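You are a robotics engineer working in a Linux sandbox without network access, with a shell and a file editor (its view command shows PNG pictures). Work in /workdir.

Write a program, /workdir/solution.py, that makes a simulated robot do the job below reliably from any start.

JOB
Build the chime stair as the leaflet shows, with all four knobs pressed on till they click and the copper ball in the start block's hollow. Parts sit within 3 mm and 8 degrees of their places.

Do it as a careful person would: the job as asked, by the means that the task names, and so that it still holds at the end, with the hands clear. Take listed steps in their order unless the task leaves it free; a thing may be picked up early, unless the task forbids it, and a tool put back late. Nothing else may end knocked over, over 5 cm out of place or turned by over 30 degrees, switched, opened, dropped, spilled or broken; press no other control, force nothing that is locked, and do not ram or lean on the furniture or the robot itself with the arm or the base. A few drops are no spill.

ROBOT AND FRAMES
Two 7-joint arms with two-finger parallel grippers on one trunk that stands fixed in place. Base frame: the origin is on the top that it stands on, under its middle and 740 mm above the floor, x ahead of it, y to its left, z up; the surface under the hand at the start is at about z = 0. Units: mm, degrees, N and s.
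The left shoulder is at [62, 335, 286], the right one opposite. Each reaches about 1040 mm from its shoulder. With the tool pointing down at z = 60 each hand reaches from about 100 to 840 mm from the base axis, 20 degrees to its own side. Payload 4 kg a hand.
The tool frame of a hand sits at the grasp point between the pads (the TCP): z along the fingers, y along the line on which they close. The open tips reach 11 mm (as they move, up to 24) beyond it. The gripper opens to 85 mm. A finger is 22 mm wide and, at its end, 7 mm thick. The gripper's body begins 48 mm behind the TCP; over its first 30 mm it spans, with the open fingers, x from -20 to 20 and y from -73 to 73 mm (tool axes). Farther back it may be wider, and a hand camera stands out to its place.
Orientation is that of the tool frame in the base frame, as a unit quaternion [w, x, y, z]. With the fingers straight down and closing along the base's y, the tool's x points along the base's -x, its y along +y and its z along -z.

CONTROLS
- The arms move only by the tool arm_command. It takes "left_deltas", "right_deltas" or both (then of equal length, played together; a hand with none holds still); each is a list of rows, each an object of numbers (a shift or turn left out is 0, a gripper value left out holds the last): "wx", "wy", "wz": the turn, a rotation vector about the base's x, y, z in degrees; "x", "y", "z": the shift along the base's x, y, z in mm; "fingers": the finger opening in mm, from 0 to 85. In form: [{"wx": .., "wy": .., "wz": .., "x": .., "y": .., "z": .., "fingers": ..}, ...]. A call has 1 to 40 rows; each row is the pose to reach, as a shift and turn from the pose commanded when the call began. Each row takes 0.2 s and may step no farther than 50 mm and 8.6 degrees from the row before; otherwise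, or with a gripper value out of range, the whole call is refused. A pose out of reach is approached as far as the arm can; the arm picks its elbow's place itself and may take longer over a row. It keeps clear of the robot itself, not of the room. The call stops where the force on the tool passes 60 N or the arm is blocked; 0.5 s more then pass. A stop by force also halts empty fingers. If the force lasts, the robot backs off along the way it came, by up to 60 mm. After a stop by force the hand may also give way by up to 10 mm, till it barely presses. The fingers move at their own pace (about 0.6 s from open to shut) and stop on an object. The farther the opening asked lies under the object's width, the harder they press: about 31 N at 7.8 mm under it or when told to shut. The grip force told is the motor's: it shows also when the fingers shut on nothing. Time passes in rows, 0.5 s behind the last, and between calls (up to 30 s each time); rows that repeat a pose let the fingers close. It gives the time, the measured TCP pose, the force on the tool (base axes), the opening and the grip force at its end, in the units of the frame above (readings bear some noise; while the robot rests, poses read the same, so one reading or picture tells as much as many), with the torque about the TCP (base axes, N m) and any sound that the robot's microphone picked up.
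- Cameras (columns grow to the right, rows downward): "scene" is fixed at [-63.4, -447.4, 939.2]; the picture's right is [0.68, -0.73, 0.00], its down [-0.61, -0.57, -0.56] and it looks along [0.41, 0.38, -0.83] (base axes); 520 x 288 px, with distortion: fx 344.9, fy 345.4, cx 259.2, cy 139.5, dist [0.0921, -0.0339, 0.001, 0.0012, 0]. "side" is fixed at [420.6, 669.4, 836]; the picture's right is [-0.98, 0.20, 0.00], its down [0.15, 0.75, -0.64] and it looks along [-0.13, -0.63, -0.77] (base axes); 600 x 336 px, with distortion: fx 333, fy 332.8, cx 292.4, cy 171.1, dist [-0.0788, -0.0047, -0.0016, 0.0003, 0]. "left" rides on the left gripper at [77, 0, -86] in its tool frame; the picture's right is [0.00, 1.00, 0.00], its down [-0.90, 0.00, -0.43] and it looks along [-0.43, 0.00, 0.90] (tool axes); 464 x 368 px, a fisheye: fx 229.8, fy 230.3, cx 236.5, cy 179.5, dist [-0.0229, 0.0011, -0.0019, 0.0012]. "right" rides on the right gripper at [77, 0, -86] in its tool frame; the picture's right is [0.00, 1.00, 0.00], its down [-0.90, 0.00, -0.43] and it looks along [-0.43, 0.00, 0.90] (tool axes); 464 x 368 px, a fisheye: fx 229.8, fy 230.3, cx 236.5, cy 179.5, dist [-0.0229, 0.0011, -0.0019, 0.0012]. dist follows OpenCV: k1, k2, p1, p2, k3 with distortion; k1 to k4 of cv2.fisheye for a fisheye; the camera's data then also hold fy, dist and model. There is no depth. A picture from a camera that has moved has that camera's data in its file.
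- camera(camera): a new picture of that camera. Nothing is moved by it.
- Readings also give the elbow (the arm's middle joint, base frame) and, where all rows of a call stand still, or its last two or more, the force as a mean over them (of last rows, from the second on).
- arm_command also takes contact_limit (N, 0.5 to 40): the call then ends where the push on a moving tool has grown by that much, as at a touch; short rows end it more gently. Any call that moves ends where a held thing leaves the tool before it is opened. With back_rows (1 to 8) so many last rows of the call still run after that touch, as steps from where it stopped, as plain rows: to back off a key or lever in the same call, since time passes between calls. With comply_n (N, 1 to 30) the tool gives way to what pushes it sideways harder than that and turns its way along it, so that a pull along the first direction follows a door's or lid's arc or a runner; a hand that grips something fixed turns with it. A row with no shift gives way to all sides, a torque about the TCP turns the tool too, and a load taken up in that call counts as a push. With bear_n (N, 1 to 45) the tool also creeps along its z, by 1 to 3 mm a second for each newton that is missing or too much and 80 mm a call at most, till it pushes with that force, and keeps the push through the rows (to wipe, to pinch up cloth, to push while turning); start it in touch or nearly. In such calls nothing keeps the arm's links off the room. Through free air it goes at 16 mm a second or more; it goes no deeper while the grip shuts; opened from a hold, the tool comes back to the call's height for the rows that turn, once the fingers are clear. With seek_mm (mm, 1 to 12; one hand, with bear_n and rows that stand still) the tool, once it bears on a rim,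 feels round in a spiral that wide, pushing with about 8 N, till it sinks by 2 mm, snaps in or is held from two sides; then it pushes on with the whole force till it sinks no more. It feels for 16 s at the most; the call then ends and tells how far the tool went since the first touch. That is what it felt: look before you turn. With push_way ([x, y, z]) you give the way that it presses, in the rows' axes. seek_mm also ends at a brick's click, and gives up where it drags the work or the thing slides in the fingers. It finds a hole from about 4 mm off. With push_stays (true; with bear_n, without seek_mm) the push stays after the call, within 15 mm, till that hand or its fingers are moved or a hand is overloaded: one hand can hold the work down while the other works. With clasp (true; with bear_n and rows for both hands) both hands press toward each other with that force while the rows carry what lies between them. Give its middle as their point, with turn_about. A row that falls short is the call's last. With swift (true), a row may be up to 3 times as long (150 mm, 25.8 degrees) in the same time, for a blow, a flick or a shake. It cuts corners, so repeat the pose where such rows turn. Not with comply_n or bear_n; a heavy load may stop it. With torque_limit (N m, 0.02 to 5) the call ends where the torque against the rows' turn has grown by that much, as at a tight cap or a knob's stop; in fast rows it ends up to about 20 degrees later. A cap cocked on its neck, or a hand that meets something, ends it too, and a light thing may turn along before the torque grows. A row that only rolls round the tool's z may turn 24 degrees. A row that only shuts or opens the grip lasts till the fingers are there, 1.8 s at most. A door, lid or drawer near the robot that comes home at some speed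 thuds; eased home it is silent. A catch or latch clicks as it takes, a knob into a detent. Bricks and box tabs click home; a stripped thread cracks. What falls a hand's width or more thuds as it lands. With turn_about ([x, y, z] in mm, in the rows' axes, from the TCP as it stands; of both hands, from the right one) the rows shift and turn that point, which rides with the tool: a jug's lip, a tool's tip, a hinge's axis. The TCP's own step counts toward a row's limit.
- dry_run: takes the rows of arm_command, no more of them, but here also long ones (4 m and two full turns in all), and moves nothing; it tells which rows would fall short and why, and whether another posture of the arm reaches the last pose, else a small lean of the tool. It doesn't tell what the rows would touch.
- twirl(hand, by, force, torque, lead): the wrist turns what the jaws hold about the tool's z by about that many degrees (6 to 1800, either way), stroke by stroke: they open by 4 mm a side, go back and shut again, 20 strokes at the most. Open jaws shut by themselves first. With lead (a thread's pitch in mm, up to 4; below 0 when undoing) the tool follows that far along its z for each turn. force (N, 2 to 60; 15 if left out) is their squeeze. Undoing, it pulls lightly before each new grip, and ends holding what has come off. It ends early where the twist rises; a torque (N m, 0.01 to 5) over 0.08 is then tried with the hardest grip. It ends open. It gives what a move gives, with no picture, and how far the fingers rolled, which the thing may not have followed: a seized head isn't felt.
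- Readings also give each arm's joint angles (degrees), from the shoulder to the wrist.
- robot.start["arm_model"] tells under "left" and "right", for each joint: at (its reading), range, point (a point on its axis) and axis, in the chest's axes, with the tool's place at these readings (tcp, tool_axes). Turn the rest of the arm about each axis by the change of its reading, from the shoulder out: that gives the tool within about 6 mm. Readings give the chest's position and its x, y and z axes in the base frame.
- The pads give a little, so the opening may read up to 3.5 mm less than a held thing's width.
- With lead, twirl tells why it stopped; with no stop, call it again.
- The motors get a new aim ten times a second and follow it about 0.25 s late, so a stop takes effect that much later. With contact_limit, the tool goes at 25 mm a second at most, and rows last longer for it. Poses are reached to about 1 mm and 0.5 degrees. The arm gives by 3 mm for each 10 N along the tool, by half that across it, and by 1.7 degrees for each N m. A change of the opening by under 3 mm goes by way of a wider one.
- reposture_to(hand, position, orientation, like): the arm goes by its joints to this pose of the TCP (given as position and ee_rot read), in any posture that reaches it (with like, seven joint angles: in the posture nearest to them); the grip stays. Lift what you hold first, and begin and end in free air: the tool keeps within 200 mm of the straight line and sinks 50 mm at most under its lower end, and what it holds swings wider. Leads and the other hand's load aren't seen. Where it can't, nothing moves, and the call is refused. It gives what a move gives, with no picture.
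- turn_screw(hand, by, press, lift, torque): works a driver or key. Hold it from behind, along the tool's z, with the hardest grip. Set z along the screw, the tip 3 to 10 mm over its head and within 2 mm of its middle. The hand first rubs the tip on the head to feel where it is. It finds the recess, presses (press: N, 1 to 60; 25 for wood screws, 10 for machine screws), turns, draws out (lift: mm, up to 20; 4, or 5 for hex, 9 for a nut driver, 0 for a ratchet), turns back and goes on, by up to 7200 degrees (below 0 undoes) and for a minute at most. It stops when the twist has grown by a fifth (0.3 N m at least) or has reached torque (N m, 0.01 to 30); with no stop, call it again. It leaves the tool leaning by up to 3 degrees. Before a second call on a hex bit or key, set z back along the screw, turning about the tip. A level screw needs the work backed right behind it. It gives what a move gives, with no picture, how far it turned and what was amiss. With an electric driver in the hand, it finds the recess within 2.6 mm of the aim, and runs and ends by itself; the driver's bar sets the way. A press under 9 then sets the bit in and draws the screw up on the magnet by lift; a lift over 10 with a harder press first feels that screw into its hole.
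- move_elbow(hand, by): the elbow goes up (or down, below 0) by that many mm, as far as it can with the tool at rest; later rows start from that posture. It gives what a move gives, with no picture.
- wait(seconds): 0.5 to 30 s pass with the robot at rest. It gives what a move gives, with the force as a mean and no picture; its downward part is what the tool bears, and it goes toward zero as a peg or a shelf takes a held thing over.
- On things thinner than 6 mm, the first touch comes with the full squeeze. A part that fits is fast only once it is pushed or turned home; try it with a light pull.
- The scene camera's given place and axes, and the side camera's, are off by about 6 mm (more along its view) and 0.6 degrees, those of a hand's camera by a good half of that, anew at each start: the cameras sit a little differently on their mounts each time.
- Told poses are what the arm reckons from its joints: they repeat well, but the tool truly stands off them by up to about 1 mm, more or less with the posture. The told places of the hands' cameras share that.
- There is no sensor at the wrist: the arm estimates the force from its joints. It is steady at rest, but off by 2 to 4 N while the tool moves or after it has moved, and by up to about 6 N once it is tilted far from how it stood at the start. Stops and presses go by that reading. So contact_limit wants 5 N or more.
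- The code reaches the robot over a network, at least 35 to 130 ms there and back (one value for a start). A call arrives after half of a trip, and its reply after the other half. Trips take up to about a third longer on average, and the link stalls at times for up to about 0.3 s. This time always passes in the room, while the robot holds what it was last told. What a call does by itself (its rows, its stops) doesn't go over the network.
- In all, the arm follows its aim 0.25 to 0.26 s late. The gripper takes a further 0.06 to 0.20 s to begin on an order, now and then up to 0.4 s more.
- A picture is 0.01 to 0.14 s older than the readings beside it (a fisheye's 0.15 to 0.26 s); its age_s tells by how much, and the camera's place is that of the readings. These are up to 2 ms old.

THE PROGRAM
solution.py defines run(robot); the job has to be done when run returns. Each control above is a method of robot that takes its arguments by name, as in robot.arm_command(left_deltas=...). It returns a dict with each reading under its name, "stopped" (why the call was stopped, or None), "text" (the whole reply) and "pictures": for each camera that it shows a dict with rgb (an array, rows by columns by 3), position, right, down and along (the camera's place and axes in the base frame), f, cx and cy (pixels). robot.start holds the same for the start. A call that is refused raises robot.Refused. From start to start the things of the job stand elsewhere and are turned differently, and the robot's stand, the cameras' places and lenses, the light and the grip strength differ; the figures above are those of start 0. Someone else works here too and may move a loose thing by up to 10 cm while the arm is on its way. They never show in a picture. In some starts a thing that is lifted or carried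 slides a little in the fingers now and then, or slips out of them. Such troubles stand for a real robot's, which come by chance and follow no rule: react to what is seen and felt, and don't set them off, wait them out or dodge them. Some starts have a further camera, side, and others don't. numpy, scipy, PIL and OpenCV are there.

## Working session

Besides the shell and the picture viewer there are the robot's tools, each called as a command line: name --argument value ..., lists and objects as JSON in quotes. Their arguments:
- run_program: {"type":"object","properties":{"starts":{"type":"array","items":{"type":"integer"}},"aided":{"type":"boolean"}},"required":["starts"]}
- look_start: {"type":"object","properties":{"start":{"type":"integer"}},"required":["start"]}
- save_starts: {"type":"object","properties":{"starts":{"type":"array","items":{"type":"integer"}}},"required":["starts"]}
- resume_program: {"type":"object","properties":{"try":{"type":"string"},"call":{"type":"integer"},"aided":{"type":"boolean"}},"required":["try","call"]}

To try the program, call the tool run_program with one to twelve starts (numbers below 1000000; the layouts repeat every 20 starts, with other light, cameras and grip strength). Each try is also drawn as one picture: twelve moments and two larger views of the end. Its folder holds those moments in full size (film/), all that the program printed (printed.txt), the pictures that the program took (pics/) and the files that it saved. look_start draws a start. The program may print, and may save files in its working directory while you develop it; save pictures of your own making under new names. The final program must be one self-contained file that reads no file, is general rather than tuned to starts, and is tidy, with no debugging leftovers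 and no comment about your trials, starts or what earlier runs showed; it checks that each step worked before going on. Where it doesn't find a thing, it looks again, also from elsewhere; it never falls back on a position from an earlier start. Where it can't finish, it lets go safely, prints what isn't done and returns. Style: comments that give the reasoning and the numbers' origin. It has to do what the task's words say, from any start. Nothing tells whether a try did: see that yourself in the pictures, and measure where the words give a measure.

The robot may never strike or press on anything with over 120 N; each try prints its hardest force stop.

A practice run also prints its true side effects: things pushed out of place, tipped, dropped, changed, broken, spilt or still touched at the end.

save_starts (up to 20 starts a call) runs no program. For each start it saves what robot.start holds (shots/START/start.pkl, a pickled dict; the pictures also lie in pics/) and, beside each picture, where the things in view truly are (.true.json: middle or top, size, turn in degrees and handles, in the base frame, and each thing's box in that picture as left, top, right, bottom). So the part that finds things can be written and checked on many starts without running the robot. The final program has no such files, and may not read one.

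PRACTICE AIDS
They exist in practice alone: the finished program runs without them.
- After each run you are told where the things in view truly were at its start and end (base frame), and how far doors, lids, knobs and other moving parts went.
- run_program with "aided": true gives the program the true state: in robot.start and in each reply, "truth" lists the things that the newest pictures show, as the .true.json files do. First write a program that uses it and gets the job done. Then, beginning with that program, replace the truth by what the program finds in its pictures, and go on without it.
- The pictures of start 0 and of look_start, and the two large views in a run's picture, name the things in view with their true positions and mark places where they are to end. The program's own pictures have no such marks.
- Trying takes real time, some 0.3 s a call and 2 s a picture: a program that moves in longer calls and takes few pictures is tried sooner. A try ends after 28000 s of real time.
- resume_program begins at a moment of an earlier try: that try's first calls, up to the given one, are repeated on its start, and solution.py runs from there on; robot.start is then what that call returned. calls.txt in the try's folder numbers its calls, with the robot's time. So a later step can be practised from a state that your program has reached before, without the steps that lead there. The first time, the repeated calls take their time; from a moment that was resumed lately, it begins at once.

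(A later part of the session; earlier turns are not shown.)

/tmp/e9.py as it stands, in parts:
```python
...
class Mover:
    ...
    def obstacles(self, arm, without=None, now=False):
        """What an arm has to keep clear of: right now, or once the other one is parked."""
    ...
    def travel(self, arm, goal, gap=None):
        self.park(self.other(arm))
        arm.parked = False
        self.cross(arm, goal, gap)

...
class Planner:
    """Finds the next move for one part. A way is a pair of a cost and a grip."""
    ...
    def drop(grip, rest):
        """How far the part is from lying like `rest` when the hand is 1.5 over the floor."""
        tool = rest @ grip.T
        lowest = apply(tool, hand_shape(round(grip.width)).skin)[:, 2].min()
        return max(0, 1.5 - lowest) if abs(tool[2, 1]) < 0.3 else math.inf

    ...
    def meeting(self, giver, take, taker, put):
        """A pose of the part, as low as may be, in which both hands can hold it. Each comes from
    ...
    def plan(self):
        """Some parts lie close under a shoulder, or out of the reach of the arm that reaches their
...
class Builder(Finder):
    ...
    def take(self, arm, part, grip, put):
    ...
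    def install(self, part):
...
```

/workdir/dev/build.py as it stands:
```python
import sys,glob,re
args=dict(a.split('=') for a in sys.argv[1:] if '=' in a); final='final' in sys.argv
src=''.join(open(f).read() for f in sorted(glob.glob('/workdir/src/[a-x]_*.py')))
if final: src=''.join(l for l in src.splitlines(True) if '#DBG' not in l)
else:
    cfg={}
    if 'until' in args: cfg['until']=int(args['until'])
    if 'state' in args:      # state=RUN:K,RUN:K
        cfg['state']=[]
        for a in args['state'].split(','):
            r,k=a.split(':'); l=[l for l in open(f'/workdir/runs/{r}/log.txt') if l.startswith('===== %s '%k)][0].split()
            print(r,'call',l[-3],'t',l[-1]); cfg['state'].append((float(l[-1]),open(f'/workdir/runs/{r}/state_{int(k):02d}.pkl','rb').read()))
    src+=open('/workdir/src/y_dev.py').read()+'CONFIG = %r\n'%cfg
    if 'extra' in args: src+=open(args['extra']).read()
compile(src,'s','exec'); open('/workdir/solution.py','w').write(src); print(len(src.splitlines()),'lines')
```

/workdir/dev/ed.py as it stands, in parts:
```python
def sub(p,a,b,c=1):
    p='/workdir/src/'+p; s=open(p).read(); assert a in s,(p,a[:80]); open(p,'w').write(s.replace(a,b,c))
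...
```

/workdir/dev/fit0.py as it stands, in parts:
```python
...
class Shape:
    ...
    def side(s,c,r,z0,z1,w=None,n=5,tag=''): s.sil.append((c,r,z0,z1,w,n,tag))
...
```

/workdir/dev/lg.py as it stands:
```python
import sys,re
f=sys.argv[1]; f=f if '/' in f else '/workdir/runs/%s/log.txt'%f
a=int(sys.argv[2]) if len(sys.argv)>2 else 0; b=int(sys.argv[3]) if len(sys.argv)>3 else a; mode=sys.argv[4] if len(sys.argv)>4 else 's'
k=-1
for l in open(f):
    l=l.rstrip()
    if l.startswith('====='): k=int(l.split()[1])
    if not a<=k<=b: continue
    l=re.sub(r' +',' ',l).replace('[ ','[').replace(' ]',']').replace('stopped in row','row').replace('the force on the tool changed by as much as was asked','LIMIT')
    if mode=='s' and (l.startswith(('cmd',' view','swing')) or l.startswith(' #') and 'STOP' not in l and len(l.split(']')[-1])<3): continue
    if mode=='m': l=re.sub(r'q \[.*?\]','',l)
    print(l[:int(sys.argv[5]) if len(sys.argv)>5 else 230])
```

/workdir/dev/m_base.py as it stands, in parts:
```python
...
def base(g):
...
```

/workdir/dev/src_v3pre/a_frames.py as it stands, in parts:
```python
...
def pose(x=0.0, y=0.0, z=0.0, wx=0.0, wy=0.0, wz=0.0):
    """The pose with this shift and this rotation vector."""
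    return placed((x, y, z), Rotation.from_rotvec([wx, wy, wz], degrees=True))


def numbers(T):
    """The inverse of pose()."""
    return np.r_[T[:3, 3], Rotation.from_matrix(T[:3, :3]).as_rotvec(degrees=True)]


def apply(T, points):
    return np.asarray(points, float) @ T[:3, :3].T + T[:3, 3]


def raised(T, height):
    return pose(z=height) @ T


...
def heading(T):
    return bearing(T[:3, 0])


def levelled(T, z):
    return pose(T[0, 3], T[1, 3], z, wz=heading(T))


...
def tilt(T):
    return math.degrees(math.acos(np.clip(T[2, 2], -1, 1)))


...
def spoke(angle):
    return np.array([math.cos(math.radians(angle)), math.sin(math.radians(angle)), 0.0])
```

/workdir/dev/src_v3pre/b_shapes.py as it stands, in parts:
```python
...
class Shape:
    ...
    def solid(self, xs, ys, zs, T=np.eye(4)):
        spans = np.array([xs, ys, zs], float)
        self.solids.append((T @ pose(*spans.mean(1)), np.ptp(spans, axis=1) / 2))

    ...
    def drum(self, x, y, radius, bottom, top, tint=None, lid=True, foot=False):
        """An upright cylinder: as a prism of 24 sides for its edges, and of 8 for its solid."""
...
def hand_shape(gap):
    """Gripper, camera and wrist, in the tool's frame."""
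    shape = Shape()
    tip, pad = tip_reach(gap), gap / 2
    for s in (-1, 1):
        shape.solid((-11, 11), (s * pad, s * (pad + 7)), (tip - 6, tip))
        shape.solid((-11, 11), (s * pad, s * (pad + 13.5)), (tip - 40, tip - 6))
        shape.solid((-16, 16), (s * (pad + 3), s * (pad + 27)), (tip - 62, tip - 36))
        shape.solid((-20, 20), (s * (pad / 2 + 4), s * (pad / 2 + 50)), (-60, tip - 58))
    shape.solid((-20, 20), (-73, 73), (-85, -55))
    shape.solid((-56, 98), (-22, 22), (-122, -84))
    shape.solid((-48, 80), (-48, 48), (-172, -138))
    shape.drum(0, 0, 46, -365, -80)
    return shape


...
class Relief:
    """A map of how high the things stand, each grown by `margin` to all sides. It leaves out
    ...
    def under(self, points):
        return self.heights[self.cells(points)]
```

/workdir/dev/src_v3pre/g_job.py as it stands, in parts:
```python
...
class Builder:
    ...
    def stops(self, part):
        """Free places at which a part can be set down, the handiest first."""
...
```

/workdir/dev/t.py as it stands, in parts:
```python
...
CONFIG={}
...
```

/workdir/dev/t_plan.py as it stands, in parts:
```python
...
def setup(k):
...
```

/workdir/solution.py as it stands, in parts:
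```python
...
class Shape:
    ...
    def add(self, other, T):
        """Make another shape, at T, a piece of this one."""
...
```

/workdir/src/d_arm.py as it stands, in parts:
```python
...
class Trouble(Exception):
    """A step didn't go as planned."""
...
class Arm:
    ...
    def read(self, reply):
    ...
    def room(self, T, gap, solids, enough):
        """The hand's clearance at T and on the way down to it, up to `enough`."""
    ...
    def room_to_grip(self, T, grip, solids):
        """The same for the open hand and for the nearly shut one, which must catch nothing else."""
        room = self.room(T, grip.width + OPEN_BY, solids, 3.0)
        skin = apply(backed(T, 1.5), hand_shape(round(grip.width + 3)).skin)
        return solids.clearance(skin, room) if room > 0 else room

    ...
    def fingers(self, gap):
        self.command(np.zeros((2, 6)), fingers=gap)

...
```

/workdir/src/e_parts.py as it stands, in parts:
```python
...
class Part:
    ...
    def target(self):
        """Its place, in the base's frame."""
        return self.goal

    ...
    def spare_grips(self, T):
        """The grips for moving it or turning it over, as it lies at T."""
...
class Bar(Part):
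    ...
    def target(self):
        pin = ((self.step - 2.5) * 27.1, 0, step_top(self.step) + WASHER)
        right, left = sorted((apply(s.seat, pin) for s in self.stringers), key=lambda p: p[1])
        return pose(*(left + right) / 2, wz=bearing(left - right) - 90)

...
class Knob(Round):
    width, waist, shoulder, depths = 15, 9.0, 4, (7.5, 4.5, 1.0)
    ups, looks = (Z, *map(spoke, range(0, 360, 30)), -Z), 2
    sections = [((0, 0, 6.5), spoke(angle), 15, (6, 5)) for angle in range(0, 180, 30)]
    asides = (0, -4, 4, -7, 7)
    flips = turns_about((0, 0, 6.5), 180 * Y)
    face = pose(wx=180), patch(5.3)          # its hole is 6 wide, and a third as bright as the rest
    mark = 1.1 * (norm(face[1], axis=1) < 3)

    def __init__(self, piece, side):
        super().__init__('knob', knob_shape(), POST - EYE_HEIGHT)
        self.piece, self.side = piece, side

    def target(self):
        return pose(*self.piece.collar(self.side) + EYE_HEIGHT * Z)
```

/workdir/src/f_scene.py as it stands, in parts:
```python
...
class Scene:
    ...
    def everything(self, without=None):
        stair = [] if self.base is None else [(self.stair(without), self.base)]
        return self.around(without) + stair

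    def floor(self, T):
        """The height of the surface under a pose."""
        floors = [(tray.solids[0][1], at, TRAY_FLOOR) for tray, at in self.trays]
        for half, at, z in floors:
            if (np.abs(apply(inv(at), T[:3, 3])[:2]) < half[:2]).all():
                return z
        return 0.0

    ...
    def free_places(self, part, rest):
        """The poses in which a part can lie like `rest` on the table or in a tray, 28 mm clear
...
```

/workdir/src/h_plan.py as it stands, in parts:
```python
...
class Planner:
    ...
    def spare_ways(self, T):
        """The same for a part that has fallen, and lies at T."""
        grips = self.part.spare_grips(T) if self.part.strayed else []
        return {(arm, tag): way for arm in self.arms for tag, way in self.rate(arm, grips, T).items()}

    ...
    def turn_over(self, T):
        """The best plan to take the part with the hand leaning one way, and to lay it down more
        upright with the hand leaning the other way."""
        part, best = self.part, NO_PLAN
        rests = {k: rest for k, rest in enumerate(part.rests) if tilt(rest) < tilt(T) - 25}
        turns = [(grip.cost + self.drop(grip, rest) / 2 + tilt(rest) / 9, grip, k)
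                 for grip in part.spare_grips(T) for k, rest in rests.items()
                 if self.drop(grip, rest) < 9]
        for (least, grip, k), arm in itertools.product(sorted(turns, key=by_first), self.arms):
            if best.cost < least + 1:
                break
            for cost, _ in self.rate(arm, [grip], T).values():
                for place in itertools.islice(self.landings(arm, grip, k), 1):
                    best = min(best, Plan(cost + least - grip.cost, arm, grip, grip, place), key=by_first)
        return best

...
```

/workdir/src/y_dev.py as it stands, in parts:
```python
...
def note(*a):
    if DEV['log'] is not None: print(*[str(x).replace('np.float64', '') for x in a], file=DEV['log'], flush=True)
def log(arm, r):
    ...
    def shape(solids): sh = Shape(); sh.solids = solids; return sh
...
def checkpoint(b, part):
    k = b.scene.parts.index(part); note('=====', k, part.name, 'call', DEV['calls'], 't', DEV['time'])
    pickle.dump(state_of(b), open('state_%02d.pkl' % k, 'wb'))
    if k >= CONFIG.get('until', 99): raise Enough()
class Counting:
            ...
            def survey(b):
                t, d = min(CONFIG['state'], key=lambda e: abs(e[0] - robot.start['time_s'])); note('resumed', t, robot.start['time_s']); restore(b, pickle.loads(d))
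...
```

```bash
cd /workdir; cat > dev/t_recover.py <<'EOF'
# t_recover.py SEED N part-indices...: plan from random rests with perfect execution
import sys; A=[int(a) for a in sys.argv[1:]]; sys.argv=['x']
exec(open('/workdir/dev/t_plan.py').read().split("if __name__")[0])
rng=np.random.default_rng(A[0])
for it in range(A[1]):
  for k in A[2:]:
    lay=int(rng.integers(20)); b=setup(lay); sc=b.scene
    for p in sc.parts[:k]: p.takes=[(None,None,p.T)]; p.seat=p.target(); p.T=None
    p=sc.parts[k]; p.takes=[(None,None,p.T)]; p.T=None; p.strayed=True; r=int(rng.integers(len(p.rests)))
    if isinstance(p,Knob) and rng.random()<.3: r=13
    rel=Relief(sc.everything(),2); sk=apply(p.rests[r],p.shape.skin)
    while True:
        T=pose(*(sc.base[:2,3]+rng.uniform([-150,-350],[250,350])),wz=rng.uniform(0,360)); z=sc.floor(T)
        if rel.under(apply(T,sk)).max()<z+.5 and apply(T,sk)[:,0].min()>130: break
    p.T=p.last_seen=raised(T,z)@p.rests[r]; out='%d %s tilt%d (%d,%d,%d):'%(lay,p.name,round(tilt(p.T)),*T[:2,3],heading(T))
    for _ in range(6):
        t=time.time()
        try: pl=Planner(b,p).plan()
        except Trouble as e: out+=' FAIL %s %.0fs'%(e,time.time()-t); break
        tool=p.T@pl.take.T; out+=' | %s%.0f lean%d %.0fs'%(pl.arm.side[0],pl.cost,180-tilt(tool),time.time()-t)
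        if pl.meeting is not None: out+=' MEET(%d,%d,%d) %d/%d'%(*apply(pl.meeting,p.shape.middle),180-tilt(pl.meeting@pl.take.T),180-tilt(pl.meeting@pl.put.T))
        if pl.place is None: break
        p.T=p.last_seen=pl.place; out+=' ->(%d,%d) tilt%d drop%.0f'%(*p.T[:2,3],round(tilt(p.T)),Planner.drop(pl.take,raised(p.T,-sc.floor(p.T))))
    else: out+=' ENDLESS'
    print(out,flush=True)
EOF
(timeout 560 python3 dev/t_recover.py 1 5 1 4 11 > /tmp/p1.txt 2>&1 &) ; timeout 560 python3 dev/t_recover.py 2 4 8 9 14; cat /tmp/p1.txt
```

```text
16 start block tilt90 (314,-145,155): | r4 lean25 1s ->(373,310) tilt0 drop0 | l1 lean0 0s
13 end box tilt90 (391,-108,-27): | r4 lean25 1s ->(372,349) tilt0 drop1 | l1 lean0 0s
4 knob tilt90 (523,20,-54): FAIL no way to take it was found 3s
11 start block tilt90 (425,421,179): | l4 lean25 1s ->(613,530) tilt0 drop0 | l5 lean0 0s
1 end box tilt90 (358,271,-59): | l5 lean35 1s ->(612,369) tilt0 drop0 | l4 lean0 0s
8 knob tilt90 (305,279,146): | l11 lean35 5s ->(507,-405) tilt0 drop9 | r1 lean0 4s
7 start block tilt90 (397,299,81): | l5 lean25 1s ->(393,180) tilt0 drop0 | l1 lean0 0s
2 end box tilt90 (313,-307,106): | r12 lean15 1s ->(304,-251) tilt90 drop0 | r4 lean25 1s ->(372,329) tilt0 drop1 | l4 lean0 0s
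9 knob tilt90 (408,-171,20): | l12 lean45 3s ->(287,-175) tilt0 drop7 | r4 lean0 9s
10 start block tilt140 (295,-79,1): | l13 lean14 0s ->(285,-44) tilt90 drop0 | l5 lean25 2s ->(293,-89) tilt0 drop0 | l1 lean0 0s
0 end box tilt139 (361,215,42): | l11 lean0 0s ->(614,296) tilt90 drop0 | l13 lean0 2s ->(414,236) tilt90 drop0 | r7 lean45 1s ->(412,229) tilt0 drop0 | l1 lean0 0s
2 knob tilt180 (188,111,129): | r20 lean25 3s ->(353,361) tilt90 drop9 | l8 lean25 3s ->(267,-395) tilt0 drop6 | r7 lean14 4s
9 stringer tilt90 (161,445,-98): FAIL no way to take it was found 0s
8 green bar tilt180 (274,-74,140): | r8 lean0 1s MEET(380,90,150) 90/89
12 fence tilt90 (242,-129,151): | l7 lean0 1s MEET(460,180,210) 52/52
0 stringer tilt90 (318,-295,133): | r9 lean15 0s MEET(380,180,90) 46/46
17 green bar tilt90 (427,153,-95): | l8 lean0 0s MEET(460,90,90) 45/45
12 fence tilt90 (494,28,81): | l6 lean0 1s MEET(460,180,210) 52/52
13 stringer tilt0 (429,-62,-178): | l1 lean0 0s
7 green bar tilt180 (228,-155,-100): | l9 lean0 1s MEET(460,0,210) 90/89
19 fence tilt16 (193,-155,102): | l11 lean1 0s
11 stringer tilt0 (449,299,1): | l2 lean0 0s
2 green bar tilt90 (381,193,-105): | l8 lean0 1s MEET(460,90,90) 45/45
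0 fence tilt90 (188,-230,103): | r9 lean15 1s MEET(380,0,150) 48/48
10 stringer tilt0 (223,210,90): | r3 lean0 0s
4 green bar tilt90 (276,-320,132): | r12 lean15 1s MEET(460,0,150) 46/46
17 fence tilt16 (387,-434,88): | r10 lean1 0s
```

```bash
cd /workdir; cat > /tmp/e10.py <<'EOF'
exec(open('/workdir/dev/ed.py').read())
sub('b_shapes.py','''    """Gripper, camera and wrist, in the tool's frame."""''','''    """Gripper, camera and wrist, in the tool's frame; the last two with 5 mm to spare."""''')
sub('b_shapes.py','''    shape.solid((-56, 98), (-22, 22), (-122, -84))
    shape.solid((-48, 80), (-48, 48), (-172, -138))
    shape.drum(0, 0, 46, -365, -80)''','''    shape.solid((-61, 103), (-27, 27), (-127, -79))
    shape.solid((-53, 85), (-53, 53), (-177, -133))
    shape.drum(0, 0, 46, -133, -80)
    shape.drum(0, 0, 51, -365, -133)''')
sub('e_parts.py','''for angle in range(0, 180, 30)]
    asides''','''for angle in range(0, 180, 30)]
    sections += [((0, 0, 6.5), Z, 13, (6,))]
    asides''')
sub('h_plan.py','''        turns = [(grip.cost + self.drop(grip, rest) / 2 + tilt(rest) / 9, grip, k)
                 for grip in part.spare_grips(T) for k, rest in rests.items()
                 if self.drop(grip, rest) < 9]
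''','''        turns = [(grip.cost + drop / 2 + tilt(rest) / 9 + (180 - tilt(rest @ grip.T)) / 7, grip, k)
                 for grip in part.spare_grips(T) for k, rest in rests.items()
                 if (drop := self.drop(grip, rest)) < 9]
''')
EOF
python3 /tmp/e10.py; cat > /tmp/t4.py <<'EOF'
import sys; sys.argv=['x']
exec(open('/workdir/dev/t_plan.py').read().split("if __name__")[0])
b=setup(4); sc=b.scene; k=14
for p in sc.parts[:k]: p.takes=[(None,None,p.T)]; p.seat=p.target(); p.T=None
p=sc.parts[k]; p.strayed=True; p.T=p.last_seen=pose(523,20,wz=-54)@p.rests[1]
P=Planner(b,p); w=P.spare_ways(p.T); print(len(w),[(round(c,1),a.side) for (a,_),(c,g) in list(w.items())[:8]], sc.fixtures[2][1][:3,3], sc.base[:3,3])
for g in p.spare_grips(p.T)[:400:9]: print(round(180-tilt(p.T@g.T)),g.width,[round(a.room_to_grip(p.T@g.T,g,P.solids[a]),1) for a in b.arms],end='; ')
EOF
python3 /tmp/t4.py | sed 's/np.float64//g'
```

```text
3 [((16.9), 'left'), ((16.8), 'left'), ((16.4), 'right')] [533.33 -73.72   0.  ] [ 320. -105.    0.]
30 15 [(-6.3), -inf]; 30 15 [(-5.5), -inf]; 33 15 [(-5.5), (-5.5)]; 33 15 [(-5.5), (-5.5)]; 38 15 [-inf, -inf]; 45 15 [-inf, -inf]; 30 15 [(-6.3), -inf]; 33 15 [(-6.4), (-6.4)]; 33 15 [-inf, (-6.4)]; 38 15 [-inf, (-6.4)]; 45 15 [-inf, (-6.4)]; 52 15 [-inf, (-6.5)]; 0 15 [(-13.6), (-13.6)]; 15 15 [(-30.5), (-30.5)]; 15 15 [(-2.9), (-2.9)]; 25 15 [(-48.0), (-48.0)]; 35 15 [-inf, (-59.9)]; 45 15 [-inf, (-2.5)]; 0 15 [(-11.6), (-11.6)]; 15 15 [(-6.0), (-6.0)]; 15 15 [(-21.9), (-21.9)]; 25 15 [(-31.6), (-31.6)]; 35 15 [-inf, (-39.7)]; 45 15 [-inf, (-57.9)]; 30 15 [(-58.6), -inf]; 33 15 [-inf, -inf]; 33 15 [(-43.3), -inf]; 38 15 [(-37.9), -inf]; 45 15 [(-28.6), -inf]; 30 15 [(-54.4), -inf]; 33 15 [(-41.3), -inf]; 33 15 [(-59.2), -inf]; 38 15 [(-33.9), -inf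]; 38 15 [-inf, -inf]; 52 15 [(-22.4), -inf]; 0 13 [(-17.5), (-17.5)]; 15 13 [(-6.5), (-6.5)]; 35 13 [(-59.7), -inf]; 0 13 [(-9.4), -inf]; 15 13 [(-18.0), -inf]; 25 13 [(-31.4), -inf]; 45 13 [(-60.0), -inf]; 
```

```bash
cd /workdir; cat > dev/x_drop.py <<'EOF'
# deliberate drops, then the normal recovery. Even starts: stringers and bars; odd: the rest.
def drop_test(b):
    s = b.scene; b.survey(); seed = int(abs(s.base[0, 3]) * 1000) % 99991; rng = np.random.default_rng(seed)
    todo = CONFIG['todo'][min(CONFIG['todo'], key=lambda y: abs(y - b.left.robot.start['left_position'][0]))] if 'todo' in CONFIG else None
    todo = todo or ([0, 1, 2, 3] if seed % 2 else [8, 9, 11, 12, 13, 15]); done = set(); plain = Builder.build_in
    def build_in(b, arm):
        part = arm.load; k = s.parts.index(part)
        if k in done: return plain(b, arm)
        done.add(k); grip = part.grip; stops = s.free_places(part, part.rests[0])[:200]; solids = b.obstacles(arm)
        for _ in range(400):
            S = levelled(stops[rng.integers(len(stops))], 0)
            lean = 0 if k == 10 else rng.uniform(55, 85)
            a = rng.choice([0, 90, 180, 270]) + rng.normal(0, 8)
            if isinstance(part, (Stringer, Fence)): a = rng.choice([0, 180]) + rng.normal(0, 8); lean -= 15
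            if isinstance(part, Bar): a = rng.choice([90, 270]) + rng.normal(0, 8)
            T = S @ pose(0, 0, 0, *lean * spoke(a)) @ inv(part.held)
            sk = np.vstack([hand_shape(85).skin, apply(part.held, part.shape.skin)])
            T = raised(T, rng.uniform(22, 40) - apply(T, sk)[:, 2].min())
            if arm.room(T, 85, solids, 15) >= 15: break
        else: return plain(b, arm)
        b.travel(arm, T); part.last_seen, part.strayed = arm.T @ part.held, True; note('DROP', k, numbers(part.last_seen))
        arm.load = None; arm.fingers(min(85, grip.width + 30)); part.last_seen = pose(*part.last_seen[:3, 3], wz=heading(S))
        raise Trouble('dropped on purpose')
    Builder.build_in = build_in
    for k in todo:
        checkpoint(b, s.parts[k])
        try: b.install(s.parts[k])
        except Trouble as t:
            note('GAVE UP', k, t)
            if k in (0, 1, 8, 9, 11, 12): break
Builder.build = drop_test
EOF
(timeout 500 python3 dev/t_plan.py 0 1 2 4 5 6 7 8 > /tmp/p1.txt 2>&1 &) ; python3 dev/t_plan.py 10 13 15 16 17 18 > /tmp/p2.txt; cat /tmp/p1.txt /tmp/p2.txt | sed -E 's/[a-z]+ bar [lr][0-9]+( lean15)? \| //g'; python3 dev/build.py extra=dev/x_drop.py
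```

```text
0 22s knob r12 lean35(7.5, -7, -35)D(327,-215) 9s
1 53s end box r11 lean35D(452,-90) | knob r6 lean15(7.5, 0, -15) 16s
2 38s end box r11 lean25D(352,-230) | knob r9 lean15(4.5, 0, -15) 10s | knob r6 lean15(7.5, 0, -15) 4s
4 42s start block r4 lean15 | ball l10(5.0, 7, 0) 8s | knob l7 lean15(7.5, 0, -15) 19s
5 22s start block r10 lean15D(413,-119)
6 25s ball r11 lean25(5.0, -5.5, 0) 4s | knob r8 lean15(7.5, -7, -15) 4s
7 19s end box r11 lean35D(332,-280) | ball r8 lean15(5.0, -4, 0) 3s | knob r6 lean15(7.5, 0, -15) 4s
8 38s orange bar l14 lean15D(243,288) | red bar l12 lean15D(243,288) | end box r9 lean25D(252,-40) | ball l7(5.0, 5.5, 0) 6s | knob r10 lean25(7.5, 0, -25)D(227,-25) 11s | knob r6 lean15(7.5, 0, -15) 8s
10 29s end box l4 lean15 | ball l8 lean15(5.0, -4, 0) 5s | knob r8(7.5, 7, 0)D(327,-15) 11s
13 88s start block r11 lean25D(313,-109) | end box r6 lean15 | knob r6(1.0, 0, 0) 26s | knob r13 lean25(7.5, 0, -25)D(347,-95) 48s
15 25s red bar l16 lean15D(282,479) | end box r5 lean15 | ball r5(5.0, 4, 0) 9s | knob r6 lean15(7.5, 0, -15) 8s
16 52s ball r8 lean15(5.0, -4, 0) 4s | knob l5(4.5, 4, 0) 26s | knob r7 lean15(7.5, 0, -15) 6s
17 30s end box r4 lean15 | knob r11 lean25(7.5, 0, -25)D(227,-195) 7s | knob r6 lean15(7.5, 0, -15) 5s
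18 38s start block l9 lean15D(433,140) | knob r8 lean15(7.5, -5.5, -15) 6s | knob r4(4.5, 0, 0) 7s
2248 lines
```

run_program --starts '[40,41,42,43,44,45]' --aided true

```text
start 40: the program ran to its end; ended at 619 s after 288 calls; force stops 0; side effects: none; picture: runs/013_start40/film.png
truly, at the start (base frame, mm): chime stair base middle [325.0, -7.0, 11.0], turned -85.0 degrees; stepped stringer middle [410.0, 298.0, 42.0], turned -91.0 degrees; stepped stringer middle [464.0, 297.0, 42.0], turned -91.0 degrees; start block middle [484.0, -80.0, 53.0], turned 5.0 degrees; end box middle [187.0, -172.0, 25.0], turned -176.0 degrees; red chime bar middle [288.0, 274.0, 16.0], turned -91.0 degrees; orange chime bar middle [290.0, 424.0, 16.0], turned -91.0 degrees; yellow chime bar middle [287.0, 174.0, 16.0], turned -91.0 degrees; green chime bar middle [289.0, 374.0, 16.0], turned -91.0 degrees; blue chime bar middle [287.0, 224.0, 16.0], turned -91.0 degrees; purple chime bar middle [289.0, 324.0, 16.0], turned -91.0 degrees; copper ball middle [389.0, -242.0, 10.0], turned 158.0 degrees; sloping fence middle [427.0, -310.0, 46.0], turned -90.0 degrees; sloping fence middle [481.0, -310.0, 46.0], turned -90.0 degrees; push-on knob middle [134.0, -411.0, 7.0], turned -176.0 degrees; push-on knob middle [465.0, 58.0, 7.0], turned -57.0 degrees
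truly, at the end (base frame, mm): chime stair base middle [325.0, -7.0, 11.0], turned -85.0 degrees; stepped stringer middle [360.0, -4.0, 54.0], turned -90.0 degrees; stepped stringer middle [290.0, -10.0, 54.0], turned -81.0 degrees; start block middle [484.0, -80.0, 53.0], turned 5.0 degrees; end box middle [187.0, -172.0, 25.0], turned -176.0 degrees; red chime bar middle [288.0, 274.0, 16.0], turned -91.0 degrees; orange chime bar middle [290.0, 424.0, 16.0], turned -91.0 degrees; yellow chime bar middle [287.0, 174.0, 16.0], turned -91.0 degrees; green chime bar middle [289.0, 374.0, 16.0], turned -91.0 degrees; blue chime bar middle [533.0, 238.0, 9.0], turned -71.0 degrees; purple chime bar middle [330.0, -75.0, 45.0], turned 95.0 degrees; copper ball middle [389.0, -242.0, 10.0], turned 158.0 degrees; sloping fence middle [427.0, -310.0, 46.0], turned -90.0 degrees; sloping fence middle [481.0, -310.0, 46.0], turned -90.0 degrees; push-on knob middle [134.0, -411.0, 7.0], turned -176.0 degrees; push-on knob middle [465.0, 58.0, 7.0], turned -57.0 degrees
The stringer: dropped on purpose.
The stringer: dropped on purpose.
The purple bar: dropped on purpose.
The purple bar: it lies otherwise than it seemed.
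The blue bar: it slipped out of the fingers.
The blue bar: the hand caught on something.
The blue bar: it lies otherwise than it seemed.
The blue bar: no way to take it was found.
The blue bar: no way to take it was found.
The blue bar: no way to take it was found.
The blue bar: no way to take it was found.
The blue bar: no way to take it was found.
The blue bar: no way to take it was found.
The blue bar: no way to take it was found.
The blue bar: no way to take it was found.
The blue bar: no way to take it was found.
The blue bar: no way to take it was found.
The blue bar: no way to take it was found.
Not built in: blue bar, green bar, yellow bar, orange bar, red bar, start block, end box, ball, fence, fence, knob, knob, knob, knob

start 41: the program ran to its end; ended at 1089 s after 488 calls; force stops 0; side effects: none; picture: runs/013_start41/film.png
truly, at the start (base frame, mm): chime stair base middle [326.0, -7.0, 11.0], turned -91.0 degrees; stepped stringer middle [411.0, 315.0, 42.0], turned -92.0 degrees; stepped stringer middle [465.0, 314.0, 42.0], turned -92.0 degrees; start block middle [332.0, -405.0, 57.0], turned 12.0 degrees; end box middle [163.0, -326.0, 25.0], turned 138.0 degrees; red chime bar middle [288.0, 294.0, 16.0], turned -92.0 degrees; orange chime bar middle [292.0, 443.0, 16.0], turned -92.0 degrees; yellow chime bar middle [286.0, 194.0, 16.0], turned -92.0 degrees; green chime bar middle [291.0, 393.0, 16.0], turned -92.0 degrees; blue chime bar middle [287.0, 244.0, 16.0], turned -92.0 degrees; purple chime bar middle [290.0, 343.0, 16.0], turned -92.0 degrees; copper ball middle [339.0, -190.0, 10.0], turned -85.0 degrees; sloping fence middle [427.0, -310.0, 46.0], turned -90.0 degrees; sloping fence middle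 [481.0, -310.0, 46.0], turned -90.0 degrees; push-on knob middle [523.0, -274.0, 7.0], turned 166.0 degrees; push-on knob middle [430.0, -10.0, 7.0], turned 165.0 degrees
truly, at the end (base frame, mm): chime stair base middle [326.0, -7.0, 11.0], turned -91.0 degrees; stepped stringer middle [411.0, 315.0, 42.0], turned -92.0 degrees; stepped stringer middle [465.0, 314.0, 42.0], turned -92.0 degrees; start block middle [328.0, 99.0, 69.0], turned -90.0 degrees; end box middle [325.0, -112.0, 41.0], turned -91.0 degrees; red chime bar middle [288.0, 294.0, 16.0], turned -92.0 degrees; orange chime bar middle [292.0, 443.0, 16.0], turned -92.0 degrees; yellow chime bar middle [286.0, 194.0, 16.0], turned -92.0 degrees; green chime bar middle [291.0, 393.0, 16.0], turned -92.0 degrees; blue chime bar middle [287.0, 244.0, 16.0], turned -92.0 degrees; purple chime bar middle [290.0, 343.0, 16.0], turned -92.0 degrees; copper ball middle [339.0, -190.0, 10.0], turned -85.0 degrees; sloping fence middle [381.0, 3.0, 29.0], turned -108.0 degrees; sloping fence middle [311.0, -6.0, 80.0], turned 89.0 degrees; push-on knob middle [309.0, -104.0, 65.0], turned 78.0 degrees; push-on knob middle [430.0, -10.0, 7.0], turned 165.0 degrees
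The start block: dropped on purpose.
The end box: dropped on purpose.
The fence: dropped on purpose.
The fence: dropped on purpose.
The fence: the arm fell short.
The knob: the arm fell short.
The knob: dropped on purpose.
The knob: dropped on purpose.
Not built in: stringer, stringer, purple bar, blue bar, green bar, yellow bar, orange bar, red bar, ball, knob, knob

start 42: the program ran to its end; ended at 1388 s after 693 calls; force stops 0; side effects: none; picture: runs/013_start42/film.png
truly, at the start (base frame, mm): chime stair base middle [241.0, 13.0, 11.0], turned -179.0 degrees; stepped stringer middle [409.0, 282.0, 42.0], turned -88.0 degrees; stepped stringer middle [463.0, 285.0, 42.0], turned -88.0 degrees; start block middle [330.0, -304.0, 57.0], turned 87.0 degrees; end box middle [179.0, -347.0, 25.0], turned 71.0 degrees; red chime bar middle [288.0, 253.0, 16.0], turned -88.0 degrees; orange chime bar middle [282.0, 402.0, 16.0], turned -88.0 degrees; yellow chime bar middle [292.0, 153.0, 16.0], turned -88.0 degrees; green chime bar middle [284.0, 352.0, 16.0], turned -88.0 degrees; blue chime bar middle [290.0, 203.0, 16.0], turned -88.0 degrees; purple chime bar middle [286.0, 302.0, 16.0], turned -88.0 degrees; copper ball middle [353.0, -399.0, 10.0], turned 82.0 degrees; sloping fence middle [427.0, -310.0, 46.0], turned -90.0 degrees; sloping fence middle [481.0, -310.0, 46.0], turned -90.0 degrees; push-on knob middle [226.0, -257.0, 11.0], turned -13.0 degrees; push-on knob middle [302.0, -362.0, 11.0], turned -130.0 degrees
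truly, at the end (base frame, mm): chime stair base middle [241.0, 13.0, 11.0], turned -179.0 degrees; stepped stringer middle [409.0, 282.0, 42.0], turned -88.0 degrees; stepped stringer middle [463.0, 285.0, 42.0], turned -88.0 degrees; start block middle [347.0, 14.0, 69.0], turned -179.0 degrees; end box middle [135.0, 12.0, 41.0], turned -179.0 degrees; red chime bar middle [288.0, 253.0, 16.0], turned -88.0 degrees; orange chime bar middle [282.0, 402.0, 16.0], turned -88.0 degrees; yellow chime bar middle [292.0, 153.0, 16.0], turned -88.0 degrees; green chime bar middle [284.0, 352.0, 16.0], turned -88.0 degrees; blue chime bar middle [290.0, 203.0, 16.0], turned -88.0 degrees; purple chime bar middle [286.0, 302.0, 16.0], turned -88.0 degrees; sloping fence middle [241.0, 29.0, 80.0], turned -179.0 degrees; sloping fence middle [242.0, -3.0, 80.0], turned -179.0 degrees; push-on knob middle [226.0, -257.0, 11.0], turned -13.0 degrees; push-on knob middle [143.0, 28.0, 65.0], turned -133.0 degrees; push-on knob middle [456.0, -21.0, 7.0], turned -152.0 degrees
The start block: dropped on purpose.
The end box: dropped on purpose.
The fence: it slipped out of the fingers.
The fence: dropped on purpose.
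The fence: it lies otherwise than it seemed.
The fence: it lies otherwise than it seemed.
The knob: dropped on purpose.
The knob: dropped on purpose.
The knob: it would not go in.
The knob: it lies otherwise than it seemed.
The knob: it lies otherwise than it seemed.
Not built in: stringer, stringer, purple bar, blue bar, green bar, yellow bar, orange bar, red bar, ball, knob, knob

start 43: the program ran to its end; ended at 953 s after 428 calls; force stops 0; side effects: none; picture: runs/013_start43/film.png
truly, at the start (base frame, mm): chime stair base middle [238.0, 30.0, 11.0], turned 178.0 degrees; stepped stringer middle [401.0, 309.0, 42.0], turned -85.0 degrees; stepped stringer middle [455.0, 314.0, 42.0], turned -85.0 degrees; start block middle [460.0, -18.0, 53.0], turned -97.0 degrees; end box middle [274.0, -497.0, 25.0], turned -130.0 degrees; red chime bar middle [282.0, 274.0, 16.0], turned -85.0 degrees; orange chime bar middle [269.0, 423.0, 16.0], turned -85.0 degrees; yellow chime bar middle [291.0, 174.0, 16.0], turned -85.0 degrees; green chime bar middle [274.0, 374.0, 16.0], turned -85.0 degrees; blue chime bar middle [286.0, 224.0, 16.0], turned -85.0 degrees; purple chime bar middle [278.0, 324.0, 16.0], turned -85.0 degrees; copper ball middle [340.0, -378.0, 10.0], turned -81.0 degrees; sloping fence middle [427.0, -310.0, 46.0], turned -90.0 degrees; sloping fence middle [481.0, -310.0, 46.0], turned -90.0 degrees; push-on knob middle [421.0, 82.0, 7.0], turned -6.0 degrees; push-on knob middle [175.0, -360.0, 7.0], turned 82.0 degrees
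truly, at the end (base frame, mm): chime stair base middle [238.0, 30.0, 11.0], turned 178.0 degrees; stepped stringer middle [236.0, -5.0, 54.0], turned 173.0 degrees; stepped stringer middle [240.0, 65.0, 56.0], turned -178.0 degrees; start block middle [460.0, -18.0, 53.0], turned -97.0 degrees; end box middle [274.0, -497.0, 25.0], turned -130.0 degrees; red chime bar middle [280.0, 274.0, 16.0], turned -85.0 degrees; orange chime bar middle [268.0, 424.0, 16.0], turned -85.0 degrees; yellow chime bar middle [290.0, 175.0, 16.0], turned -85.0 degrees; green chime bar middle [272.0, 374.0, 16.0], turned -85.0 degrees; blue chime bar middle [254.0, -337.0, 7.0], turned -170.0 degrees; purple chime bar middle [446.0, 67.0, 11.0], turned -138.0 degrees; copper ball middle [340.0, -378.0, 10.0], turned -80.0 degrees; sloping fence middle [427.0, -310.0, 46.0], turned -90.0 degrees; sloping fence middle [481.0, -310.0, 46.0], turned -90.0 degrees; push-on knob middle [421.0, 82.0, 7.0], turned -6.0 degrees; push-on knob middle [175.0, -360.0, 7.0], turned 82.0 degrees
The stringer: dropped on purpose.
The stringer: dropped on purpose.
The purple bar: dropped on purpose.
The purple bar: the grip missed.
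The purple bar: it lies otherwise than it seemed.
The purple bar: it lies otherwise than it seemed.
The purple bar: it slipped out of the fingers.
The purple bar: the robot refused a move (-3.0 is not a number from 0 to 85).
The purple bar: the robot refused a move (-3.0 is not a number from 0 to 85).
The purple bar: the robot refused a move (-3.0 is not a number from 0 to 85).
The purple bar: the robot refused a move (-3.0 is not a number from 0 to 85).
The purple bar: the robot refused a move (-3.0 is not a number from 0 to 85).
The purple bar: it lies otherwise than it seemed.
The purple bar: it lies otherwise than it seemed.
The purple bar: the robot refused a move (-3.0 is not a number from 0 to 85).
The blue bar: dropped on purpose.
The blue bar: no way to take it was found.
The blue bar: no way to take it was found.
The blue bar: no way to take it was found.
The blue bar: no way to take it was found.
The blue bar: no way to take it was found.
The blue bar: no way to take it was found.
The blue bar: no way to take it was found.
The blue bar: no way to take it was found.
The blue bar: no way to take it was found.
The blue bar: no way to take it was found.
The blue bar: no way to take it was found.
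The blue bar: no way to take it was found.
The blue bar: no way to take it was found.
Not built in: purple bar, blue bar, green bar, yellow bar, orange bar, red bar, start block, end box, ball, fence, fence, knob, knob, knob, knob

start 44: the program ran to its end; ended at 913 s after 433 calls; force stops 0; side effects: none; picture: runs/013_start44/film.png
truly, at the start (base frame, mm): chime stair base middle [320.0, -105.0, 11.0], turned -90.0 degrees; stepped stringer middle [403.0, 237.0, 42.0], turned -83.0 degrees; stepped stringer middle [456.0, 244.0, 42.0], turned -83.0 degrees; start block middle [251.0, -461.0, 57.0], turned 59.0 degrees; end box middle [193.0, -209.0, 25.0], turned 3.0 degrees; red chime bar middle [285.0, 198.0, 16.0], turned -83.0 degrees; orange chime bar middle [267.0, 347.0, 16.0], turned -83.0 degrees; yellow chime bar middle [297.0, 99.0, 16.0], turned -83.0 degrees; green chime bar middle [273.0, 297.0, 16.0], turned -83.0 degrees; blue chime bar middle [291.0, 148.0, 16.0], turned -83.0 degrees; purple chime bar middle [279.0, 247.0, 16.0], turned -83.0 degrees; copper ball middle [307.0, -246.0, 6.0], turned 14.0 degrees; sloping fence middle [427.0, -410.0, 46.0], turned -90.0 degrees; sloping fence middle [481.0, -410.0, 46.0], turned -90.0 degrees; push-on knob middle [322.0, -433.0, 11.0], turned 40.0 degrees; push-on knob middle [629.0, -420.0, 7.0], turned 97.0 degrees
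truly, at the end (base frame, mm): chime stair base middle [320.0, -105.0, 11.0], turned -90.0 degrees; stepped stringer middle [355.0, -105.0, 54.0], turned -95.0 degrees; stepped stringer middle [285.0, -105.0, 54.0], turned -85.0 degrees; start block middle [251.0, -461.0, 57.0], turned 59.0 degrees; end box middle [193.0, -209.0, 25.0], turned 3.0 degrees; red chime bar middle [285.0, 198.0, 16.0], turned -83.0 degrees; orange chime bar middle [267.0, 347.0, 16.0], turned -83.0 degrees; yellow chime bar middle [297.0, 99.0, 16.0], turned -83.0 degrees; green chime bar middle [273.0, 297.0, 16.0], turned -83.0 degrees; blue chime bar middle [321.0, -146.0, 53.0], turned 90.0 degrees; purple chime bar middle [321.0, -172.0, 45.0], turned -90.0 degrees; copper ball middle [307.0, -246.0, 6.0], turned 14.0 degrees; sloping fence middle [427.0, -410.0, 46.0], turned -90.0 degrees; sloping fence middle [481.0, -410.0, 46.0], turned -90.0 degrees; push-on knob middle [322.0, -433.0, 11.0], turned 40.0 degrees; push-on knob middle [629.0, -420.0, 7.0], turned 97.0 degrees
The stringer: dropped on purpose.
The stringer: the grip missed.
The stringer: it is not where it was.
The stringer: it is not where it was.
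The stringer: dropped on purpose.
The purple bar: dropped on purpose.
The blue bar: dropped on purpose.
The blue bar: it lies otherwise than it seemed.
The blue bar: it lies otherwise than it seemed.
Not built in: green bar, yellow bar, orange bar, red bar, start block, end box, ball, fence, fence, knob, knob, knob, knob

start 45: the program ran to its end; ended at 526 s after 268 calls; force stops 0; side effects: none; picture: runs/013_start45/film.png
truly, at the start (base frame, mm): chime stair base middle [270.0, -55.0, 11.0], turned -90.0 degrees; stepped stringer middle [358.0, 266.0, 42.0], turned -89.0 degrees; stepped stringer middle [412.0, 267.0, 42.0], turned -89.0 degrees; start block middle [611.0, -319.0, 53.0], turned 160.0 degrees; end box middle [411.0, -13.0, 25.0], turned 147.0 degrees; red chime bar middle [236.0, 239.0, 16.0], turned -89.0 degrees; orange chime bar middle [234.0, 389.0, 16.0], turned -89.0 degrees; yellow chime bar middle [238.0, 139.0, 16.0], turned -89.0 degrees; green chime bar middle [235.0, 339.0, 16.0], turned -89.0 degrees; blue chime bar middle [237.0, 189.0, 16.0], turned -89.0 degrees; purple chime bar middle [235.0, 289.0, 16.0], turned -89.0 degrees; copper ball middle [136.0, -165.0, 6.0], turned 179.0 degrees; sloping fence middle [377.0, -360.0, 46.0], turned -90.0 degrees; sloping fence middle [431.0, -360.0, 46.0], turned -90.0 degrees; push-on knob middle [321.0, -542.0, 7.0], turned 172.0 degrees; push-on knob middle [160.0, -58.0, 7.0], turned 29.0 degrees
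truly, at the end (base frame, mm): chime stair base middle [270.0, -55.0, 11.0], turned -90.0 degrees; stepped stringer middle [235.0, -55.0, 54.0], turned -85.0 degrees; stepped stringer middle [305.0, -55.0, 54.0], turned -95.0 degrees; start block middle [611.0, -319.0, 53.0], turned 160.0 degrees; end box middle [411.0, -13.0, 25.0], turned 147.0 degrees; red chime bar middle [236.0, 239.0, 16.0], turned -89.0 degrees; orange chime bar middle [234.0, 389.0, 16.0], turned -89.0 degrees; yellow chime bar middle [238.0, 139.0, 16.0], turned -89.0 degrees; green chime bar middle [235.0, 339.0, 16.0], turned -89.0 degrees; blue chime bar middle [271.0, -95.0, 53.0], turned 90.0 degrees; purple chime bar middle [271.0, -122.0, 45.0], turned -90.0 degrees; copper ball middle [136.0, -165.0, 6.0], turned 179.0 degrees; sloping fence middle [377.0, -360.0, 46.0], turned -90.0 degrees; sloping fence middle [431.0, -360.0, 46.0], turned -90.0 degrees; push-on knob middle [321.0, -542.0, 7.0], turned 172.0 degrees; push-on knob middle [160.0, -58.0, 7.0], turned 29.0 degrees
The purple bar: it slipped out of the fingers.
The purple bar: the fingers have no room.
The blue bar: dropped on purpose.
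Not built in: green bar, yellow bar, orange bar, red bar, start block, end box, ball, fence, fence, knob, knob, knob, knob
```

```bash
cd /workdir; python3 dev/lg.py 013_start41 11 13 s 200 | grep -v "^route\|^stair\|^flips" | sed 's/[()]//g' | cut -c1-190 | head -90
```

```text
===== 11 fence call 211 t 477.2
plan fence right 1.1 [-13.5 -0. 50.25 0. 180. 0.] 180, 0, 14 None
sight fence 0.86 [0.3 -0.4 -0.13 -0. -0.01 -0.05] [481.87 -309.85 9.85 -0.06 -0.08 -90.1]
sight fence 0.85 [0.11 0.05 0.27 -0.01 -0.08 -0.03] [481.92 -309.97 10.12 -0.13 -0.13 -90.13]
DROP 11 [470.08 9.93 41.03 -30.86 -32.04 85.93]
TROUBLE fence dropped on purpose
glimpses [0.81, array[461., 7., 10.], 0.78, array[460., 7., 8.], 0.77, array[460., 8., 9.], 0.76, array[461., 6., 10.], 0.75, array[460., 10., 3.]]
locate fence 0.83 [460.9 7.23 10.47] 20 4, 4, 0.5, 0.15, 0.15, 4
plan fence right 7.0 [-75.61 0. 38.32 27.11 -0. 177.95] 0 meeting [460. -125.1 144.65 -62.86 62.86 73.16] None
locate fence 0.87 [461.06 7.35 12.01] 160 4, 4, 0.5, 0.15, 0.15, 4
sight fence 1.0 [-0.35 0.13 -0.41 -0.01 0.17 -0.02] [465.09 -3.84 45.58 -110.35 130.65 27.56]
locate fence 0.81 [461.09 7.16 12.29] 160 4, 4, 0.5, 0.15, 0.15, 4
sight fence 1.0 [0.08 -0. -0.33 -0. 0.01 0.] [465.11 -4.02 45.87 -110.36 130.67 27.55]
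in hand 0.88 [0.02 0.18 5.5 0.21 -0.13 -0.25]
in hand 0.85 [-0.01 0.14 0.45 0.44 -0.21 -0.2]
line_up 0.8 load [1.77 0.54 1.03 0.04 -2.49 0.02] off [0.61 -1.06 47.76 0.21 2.24 -0.15]
line_up 0.8 load [-0.01 0.05 0.37 0.01 0.09 -0.03] off [-0.68 0.63 28.06 0.21 0.18 0.3]
aligned [0.01 0.22 24.02 -0.44 -0.07 -0.05] end 8.0
descended [-0.04 -0.31 7.58 -0.44 -0.23 -0.21]
 #293 t638/885 l [310.7 -6. 111.7] F [0.5 0.3 1.8] gap 0.0 q [48 29 -4 110 0 40 39] STOP row 16 left hand: LIMIT; the
felt [-0.15 0.05 0.11] [0.5 0.3 1.8]
inspect fence 0.88 [-0.74 -0.54 -0.01 0. -0. 0.15]
===== 12 fence call 296 t 641.4
plan fence right 1.1 [-13.5 -0. 50.25 0. 180. 0.] 180, 0, 14 None
sight fence 0.85 [0.17 -0.07 -0.18 -0. 0. -0.09] [428.01 -309.82 10.07 0. -0.01 -90.11]
sight fence 0.86 [-0.01 -0.08 0.07 -0.01 -0.11 -0.04] [427.93 -309.81 10.14 -0.09 -0.09 -90.15]
DROP 12 [334.88 -291.47 75.58 57.97 27.32 53.8]
TROUBLE fence dropped on purpose
glimpses [0.83, array[354., -304., 19.], 0.79, array[352., -304., 12.], 0.78, array[353., -305., 21.], 0.75, array[353., -306., 16.], 0.74, array[353., -305., 15.]]
locate fence 0.81 [350.85 -306.45 15.68] 110 10, 10, 10, 6, 6, 6
plan fence right 9.3 [70.21 18.84 15.64 89.25 12.18 -13.2] 9 meeting [460.28 -25.14 124.94 0.53 -68.89 -165.93] None
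locate fence 0.83 [350.69 -306.65 15.72] 110 4, 4, 0.5, 0.15, 0.15, 4
sight fence 1.0 [-0.22 0.06 0.04 0.01 -0. -0.07] [331.26 -279.49 27.78 103.74 38.79 20.27]
locate fence 0.8 [351.47 -305.96 15.88] 112 10, 10, 10, 6, 6, 6
sight fence 1.0 [1.06 1.54 -0.12 2.22 -0.05 -1.76] [332.45 -279.1 29.17 105.13 40.95 18.42]
in hand 0.73 [-0.35 -2.91 2.42 0.1 0.56 0.44]
in hand 0.75 [0.26 0.65 1.14 1.05 -0.65 -0.35]
line_up 0.47 load [-0.52 0.26 -0.76 -0.03 0.94 0.18] off [0.14 -0.05 43.52 0.07 -1.04 -0.31]
line_up 0.47 load [0.37 -0.06 15.96 -0.02 2.7 0.13] off [0.87 -0.11 11.26 -0.12 -2.74 0.08]
aligned [0.18 0.07 24.46 0.39 0.12 -0.16] end 0
 #364 t798/1046 l [342.8 -22.4 110.7] F [0.5 0.2 1.5] gap 8.3 q [53 34 0 99 3 50 36] STOP row 16 left hand: LIMIT; the
descended [-0.64 0.23 10.12 0.23 -0.04 -0.16]
TROUBLE fence the arm fell short
===== 13 knob call 367 t 802.7
plan knob right 7.8 [4.74 1.73 27.82 173.25 30.56 -22.81] 7.5, 0, -15 None
TROUBLE knob the arm fell short
plan knob right 8.8 [4.74 -1.72 27.82 -173.26 30.54 22.81] 7.5, 0, -15 None
sight knob 0.8 [0.01 0.15 -0.03 0. 0.01 0.32] [258.97 -267.33 3.6 0. 0.01 0.31]
sight knob 0.8 [0.04 -0.77 -0.16 -0. 0. 0.57] [259.01 -268.1 3.44 0. 0.01 0.88]
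DROP 13 [567.33 -342.82 75.04 34.24 -67.66 -105.24]
TROUBLE knob dropped on purpose
glimpses [0.8, array[417., -341., 38.], 0.69, array[525., -288., 14.], 0.66, array[524., -369., 5.], 0.69, array[494., -240., 50.], 0.68, array[492., -235., 45.]]
locate knob 0.86 [400.61 -331.47 10.53] 0 4, 4, 0.5, 0.15, 0.15, 4
plan knob right 4.0 [0. 0. 25.8 173.34 -48.49 -0.] 7.5, 0, 0 None
locate knob 0.89 [400.54 -331.42 10.58] 0 4, 4, 0.5, 0.15, 0.15, 4
sight knob 1.0 [-0.04 0.09 0.04 0.01 0.01 0.] [400.54 -331.42 4.1 0.01 0.01 30.38]
locate knob 0.81 [400.44 -331.56 10.65] 0 4, 4, 0.5, 0.15, 0.15, 4
sight knob 1.0 [-0.13 -0.07 0.08 0.01 0.01 0.] [400.47 -331.54 4.18 0.01 0.02 30.38]
line_up 0.6 load [-1.28 0.01 0.91 0. -0.01 0.] off [2.16 -0.17 26.64 0.07 -0.17 -0.52]
line_up 0.53 load [-0.47 -0.08 0.76 0. -0.01 0.] off [0.37 0.01 12.81 0.08 0.22 -0.02]
aligned [0.43 0.88 9.32 -0. -0.28 0.61] end 0
 #430 t963/1315 r [312.7 92.1 141.] F [-1. 0.5 2.2] gap 14.5 q [58 34 -1 91 1 55 -19] STOP row 11 right hand: LIMIT; the heard: snap
descended [0.98 0.01 -1.79 0.06 -0.14 0.46]
```

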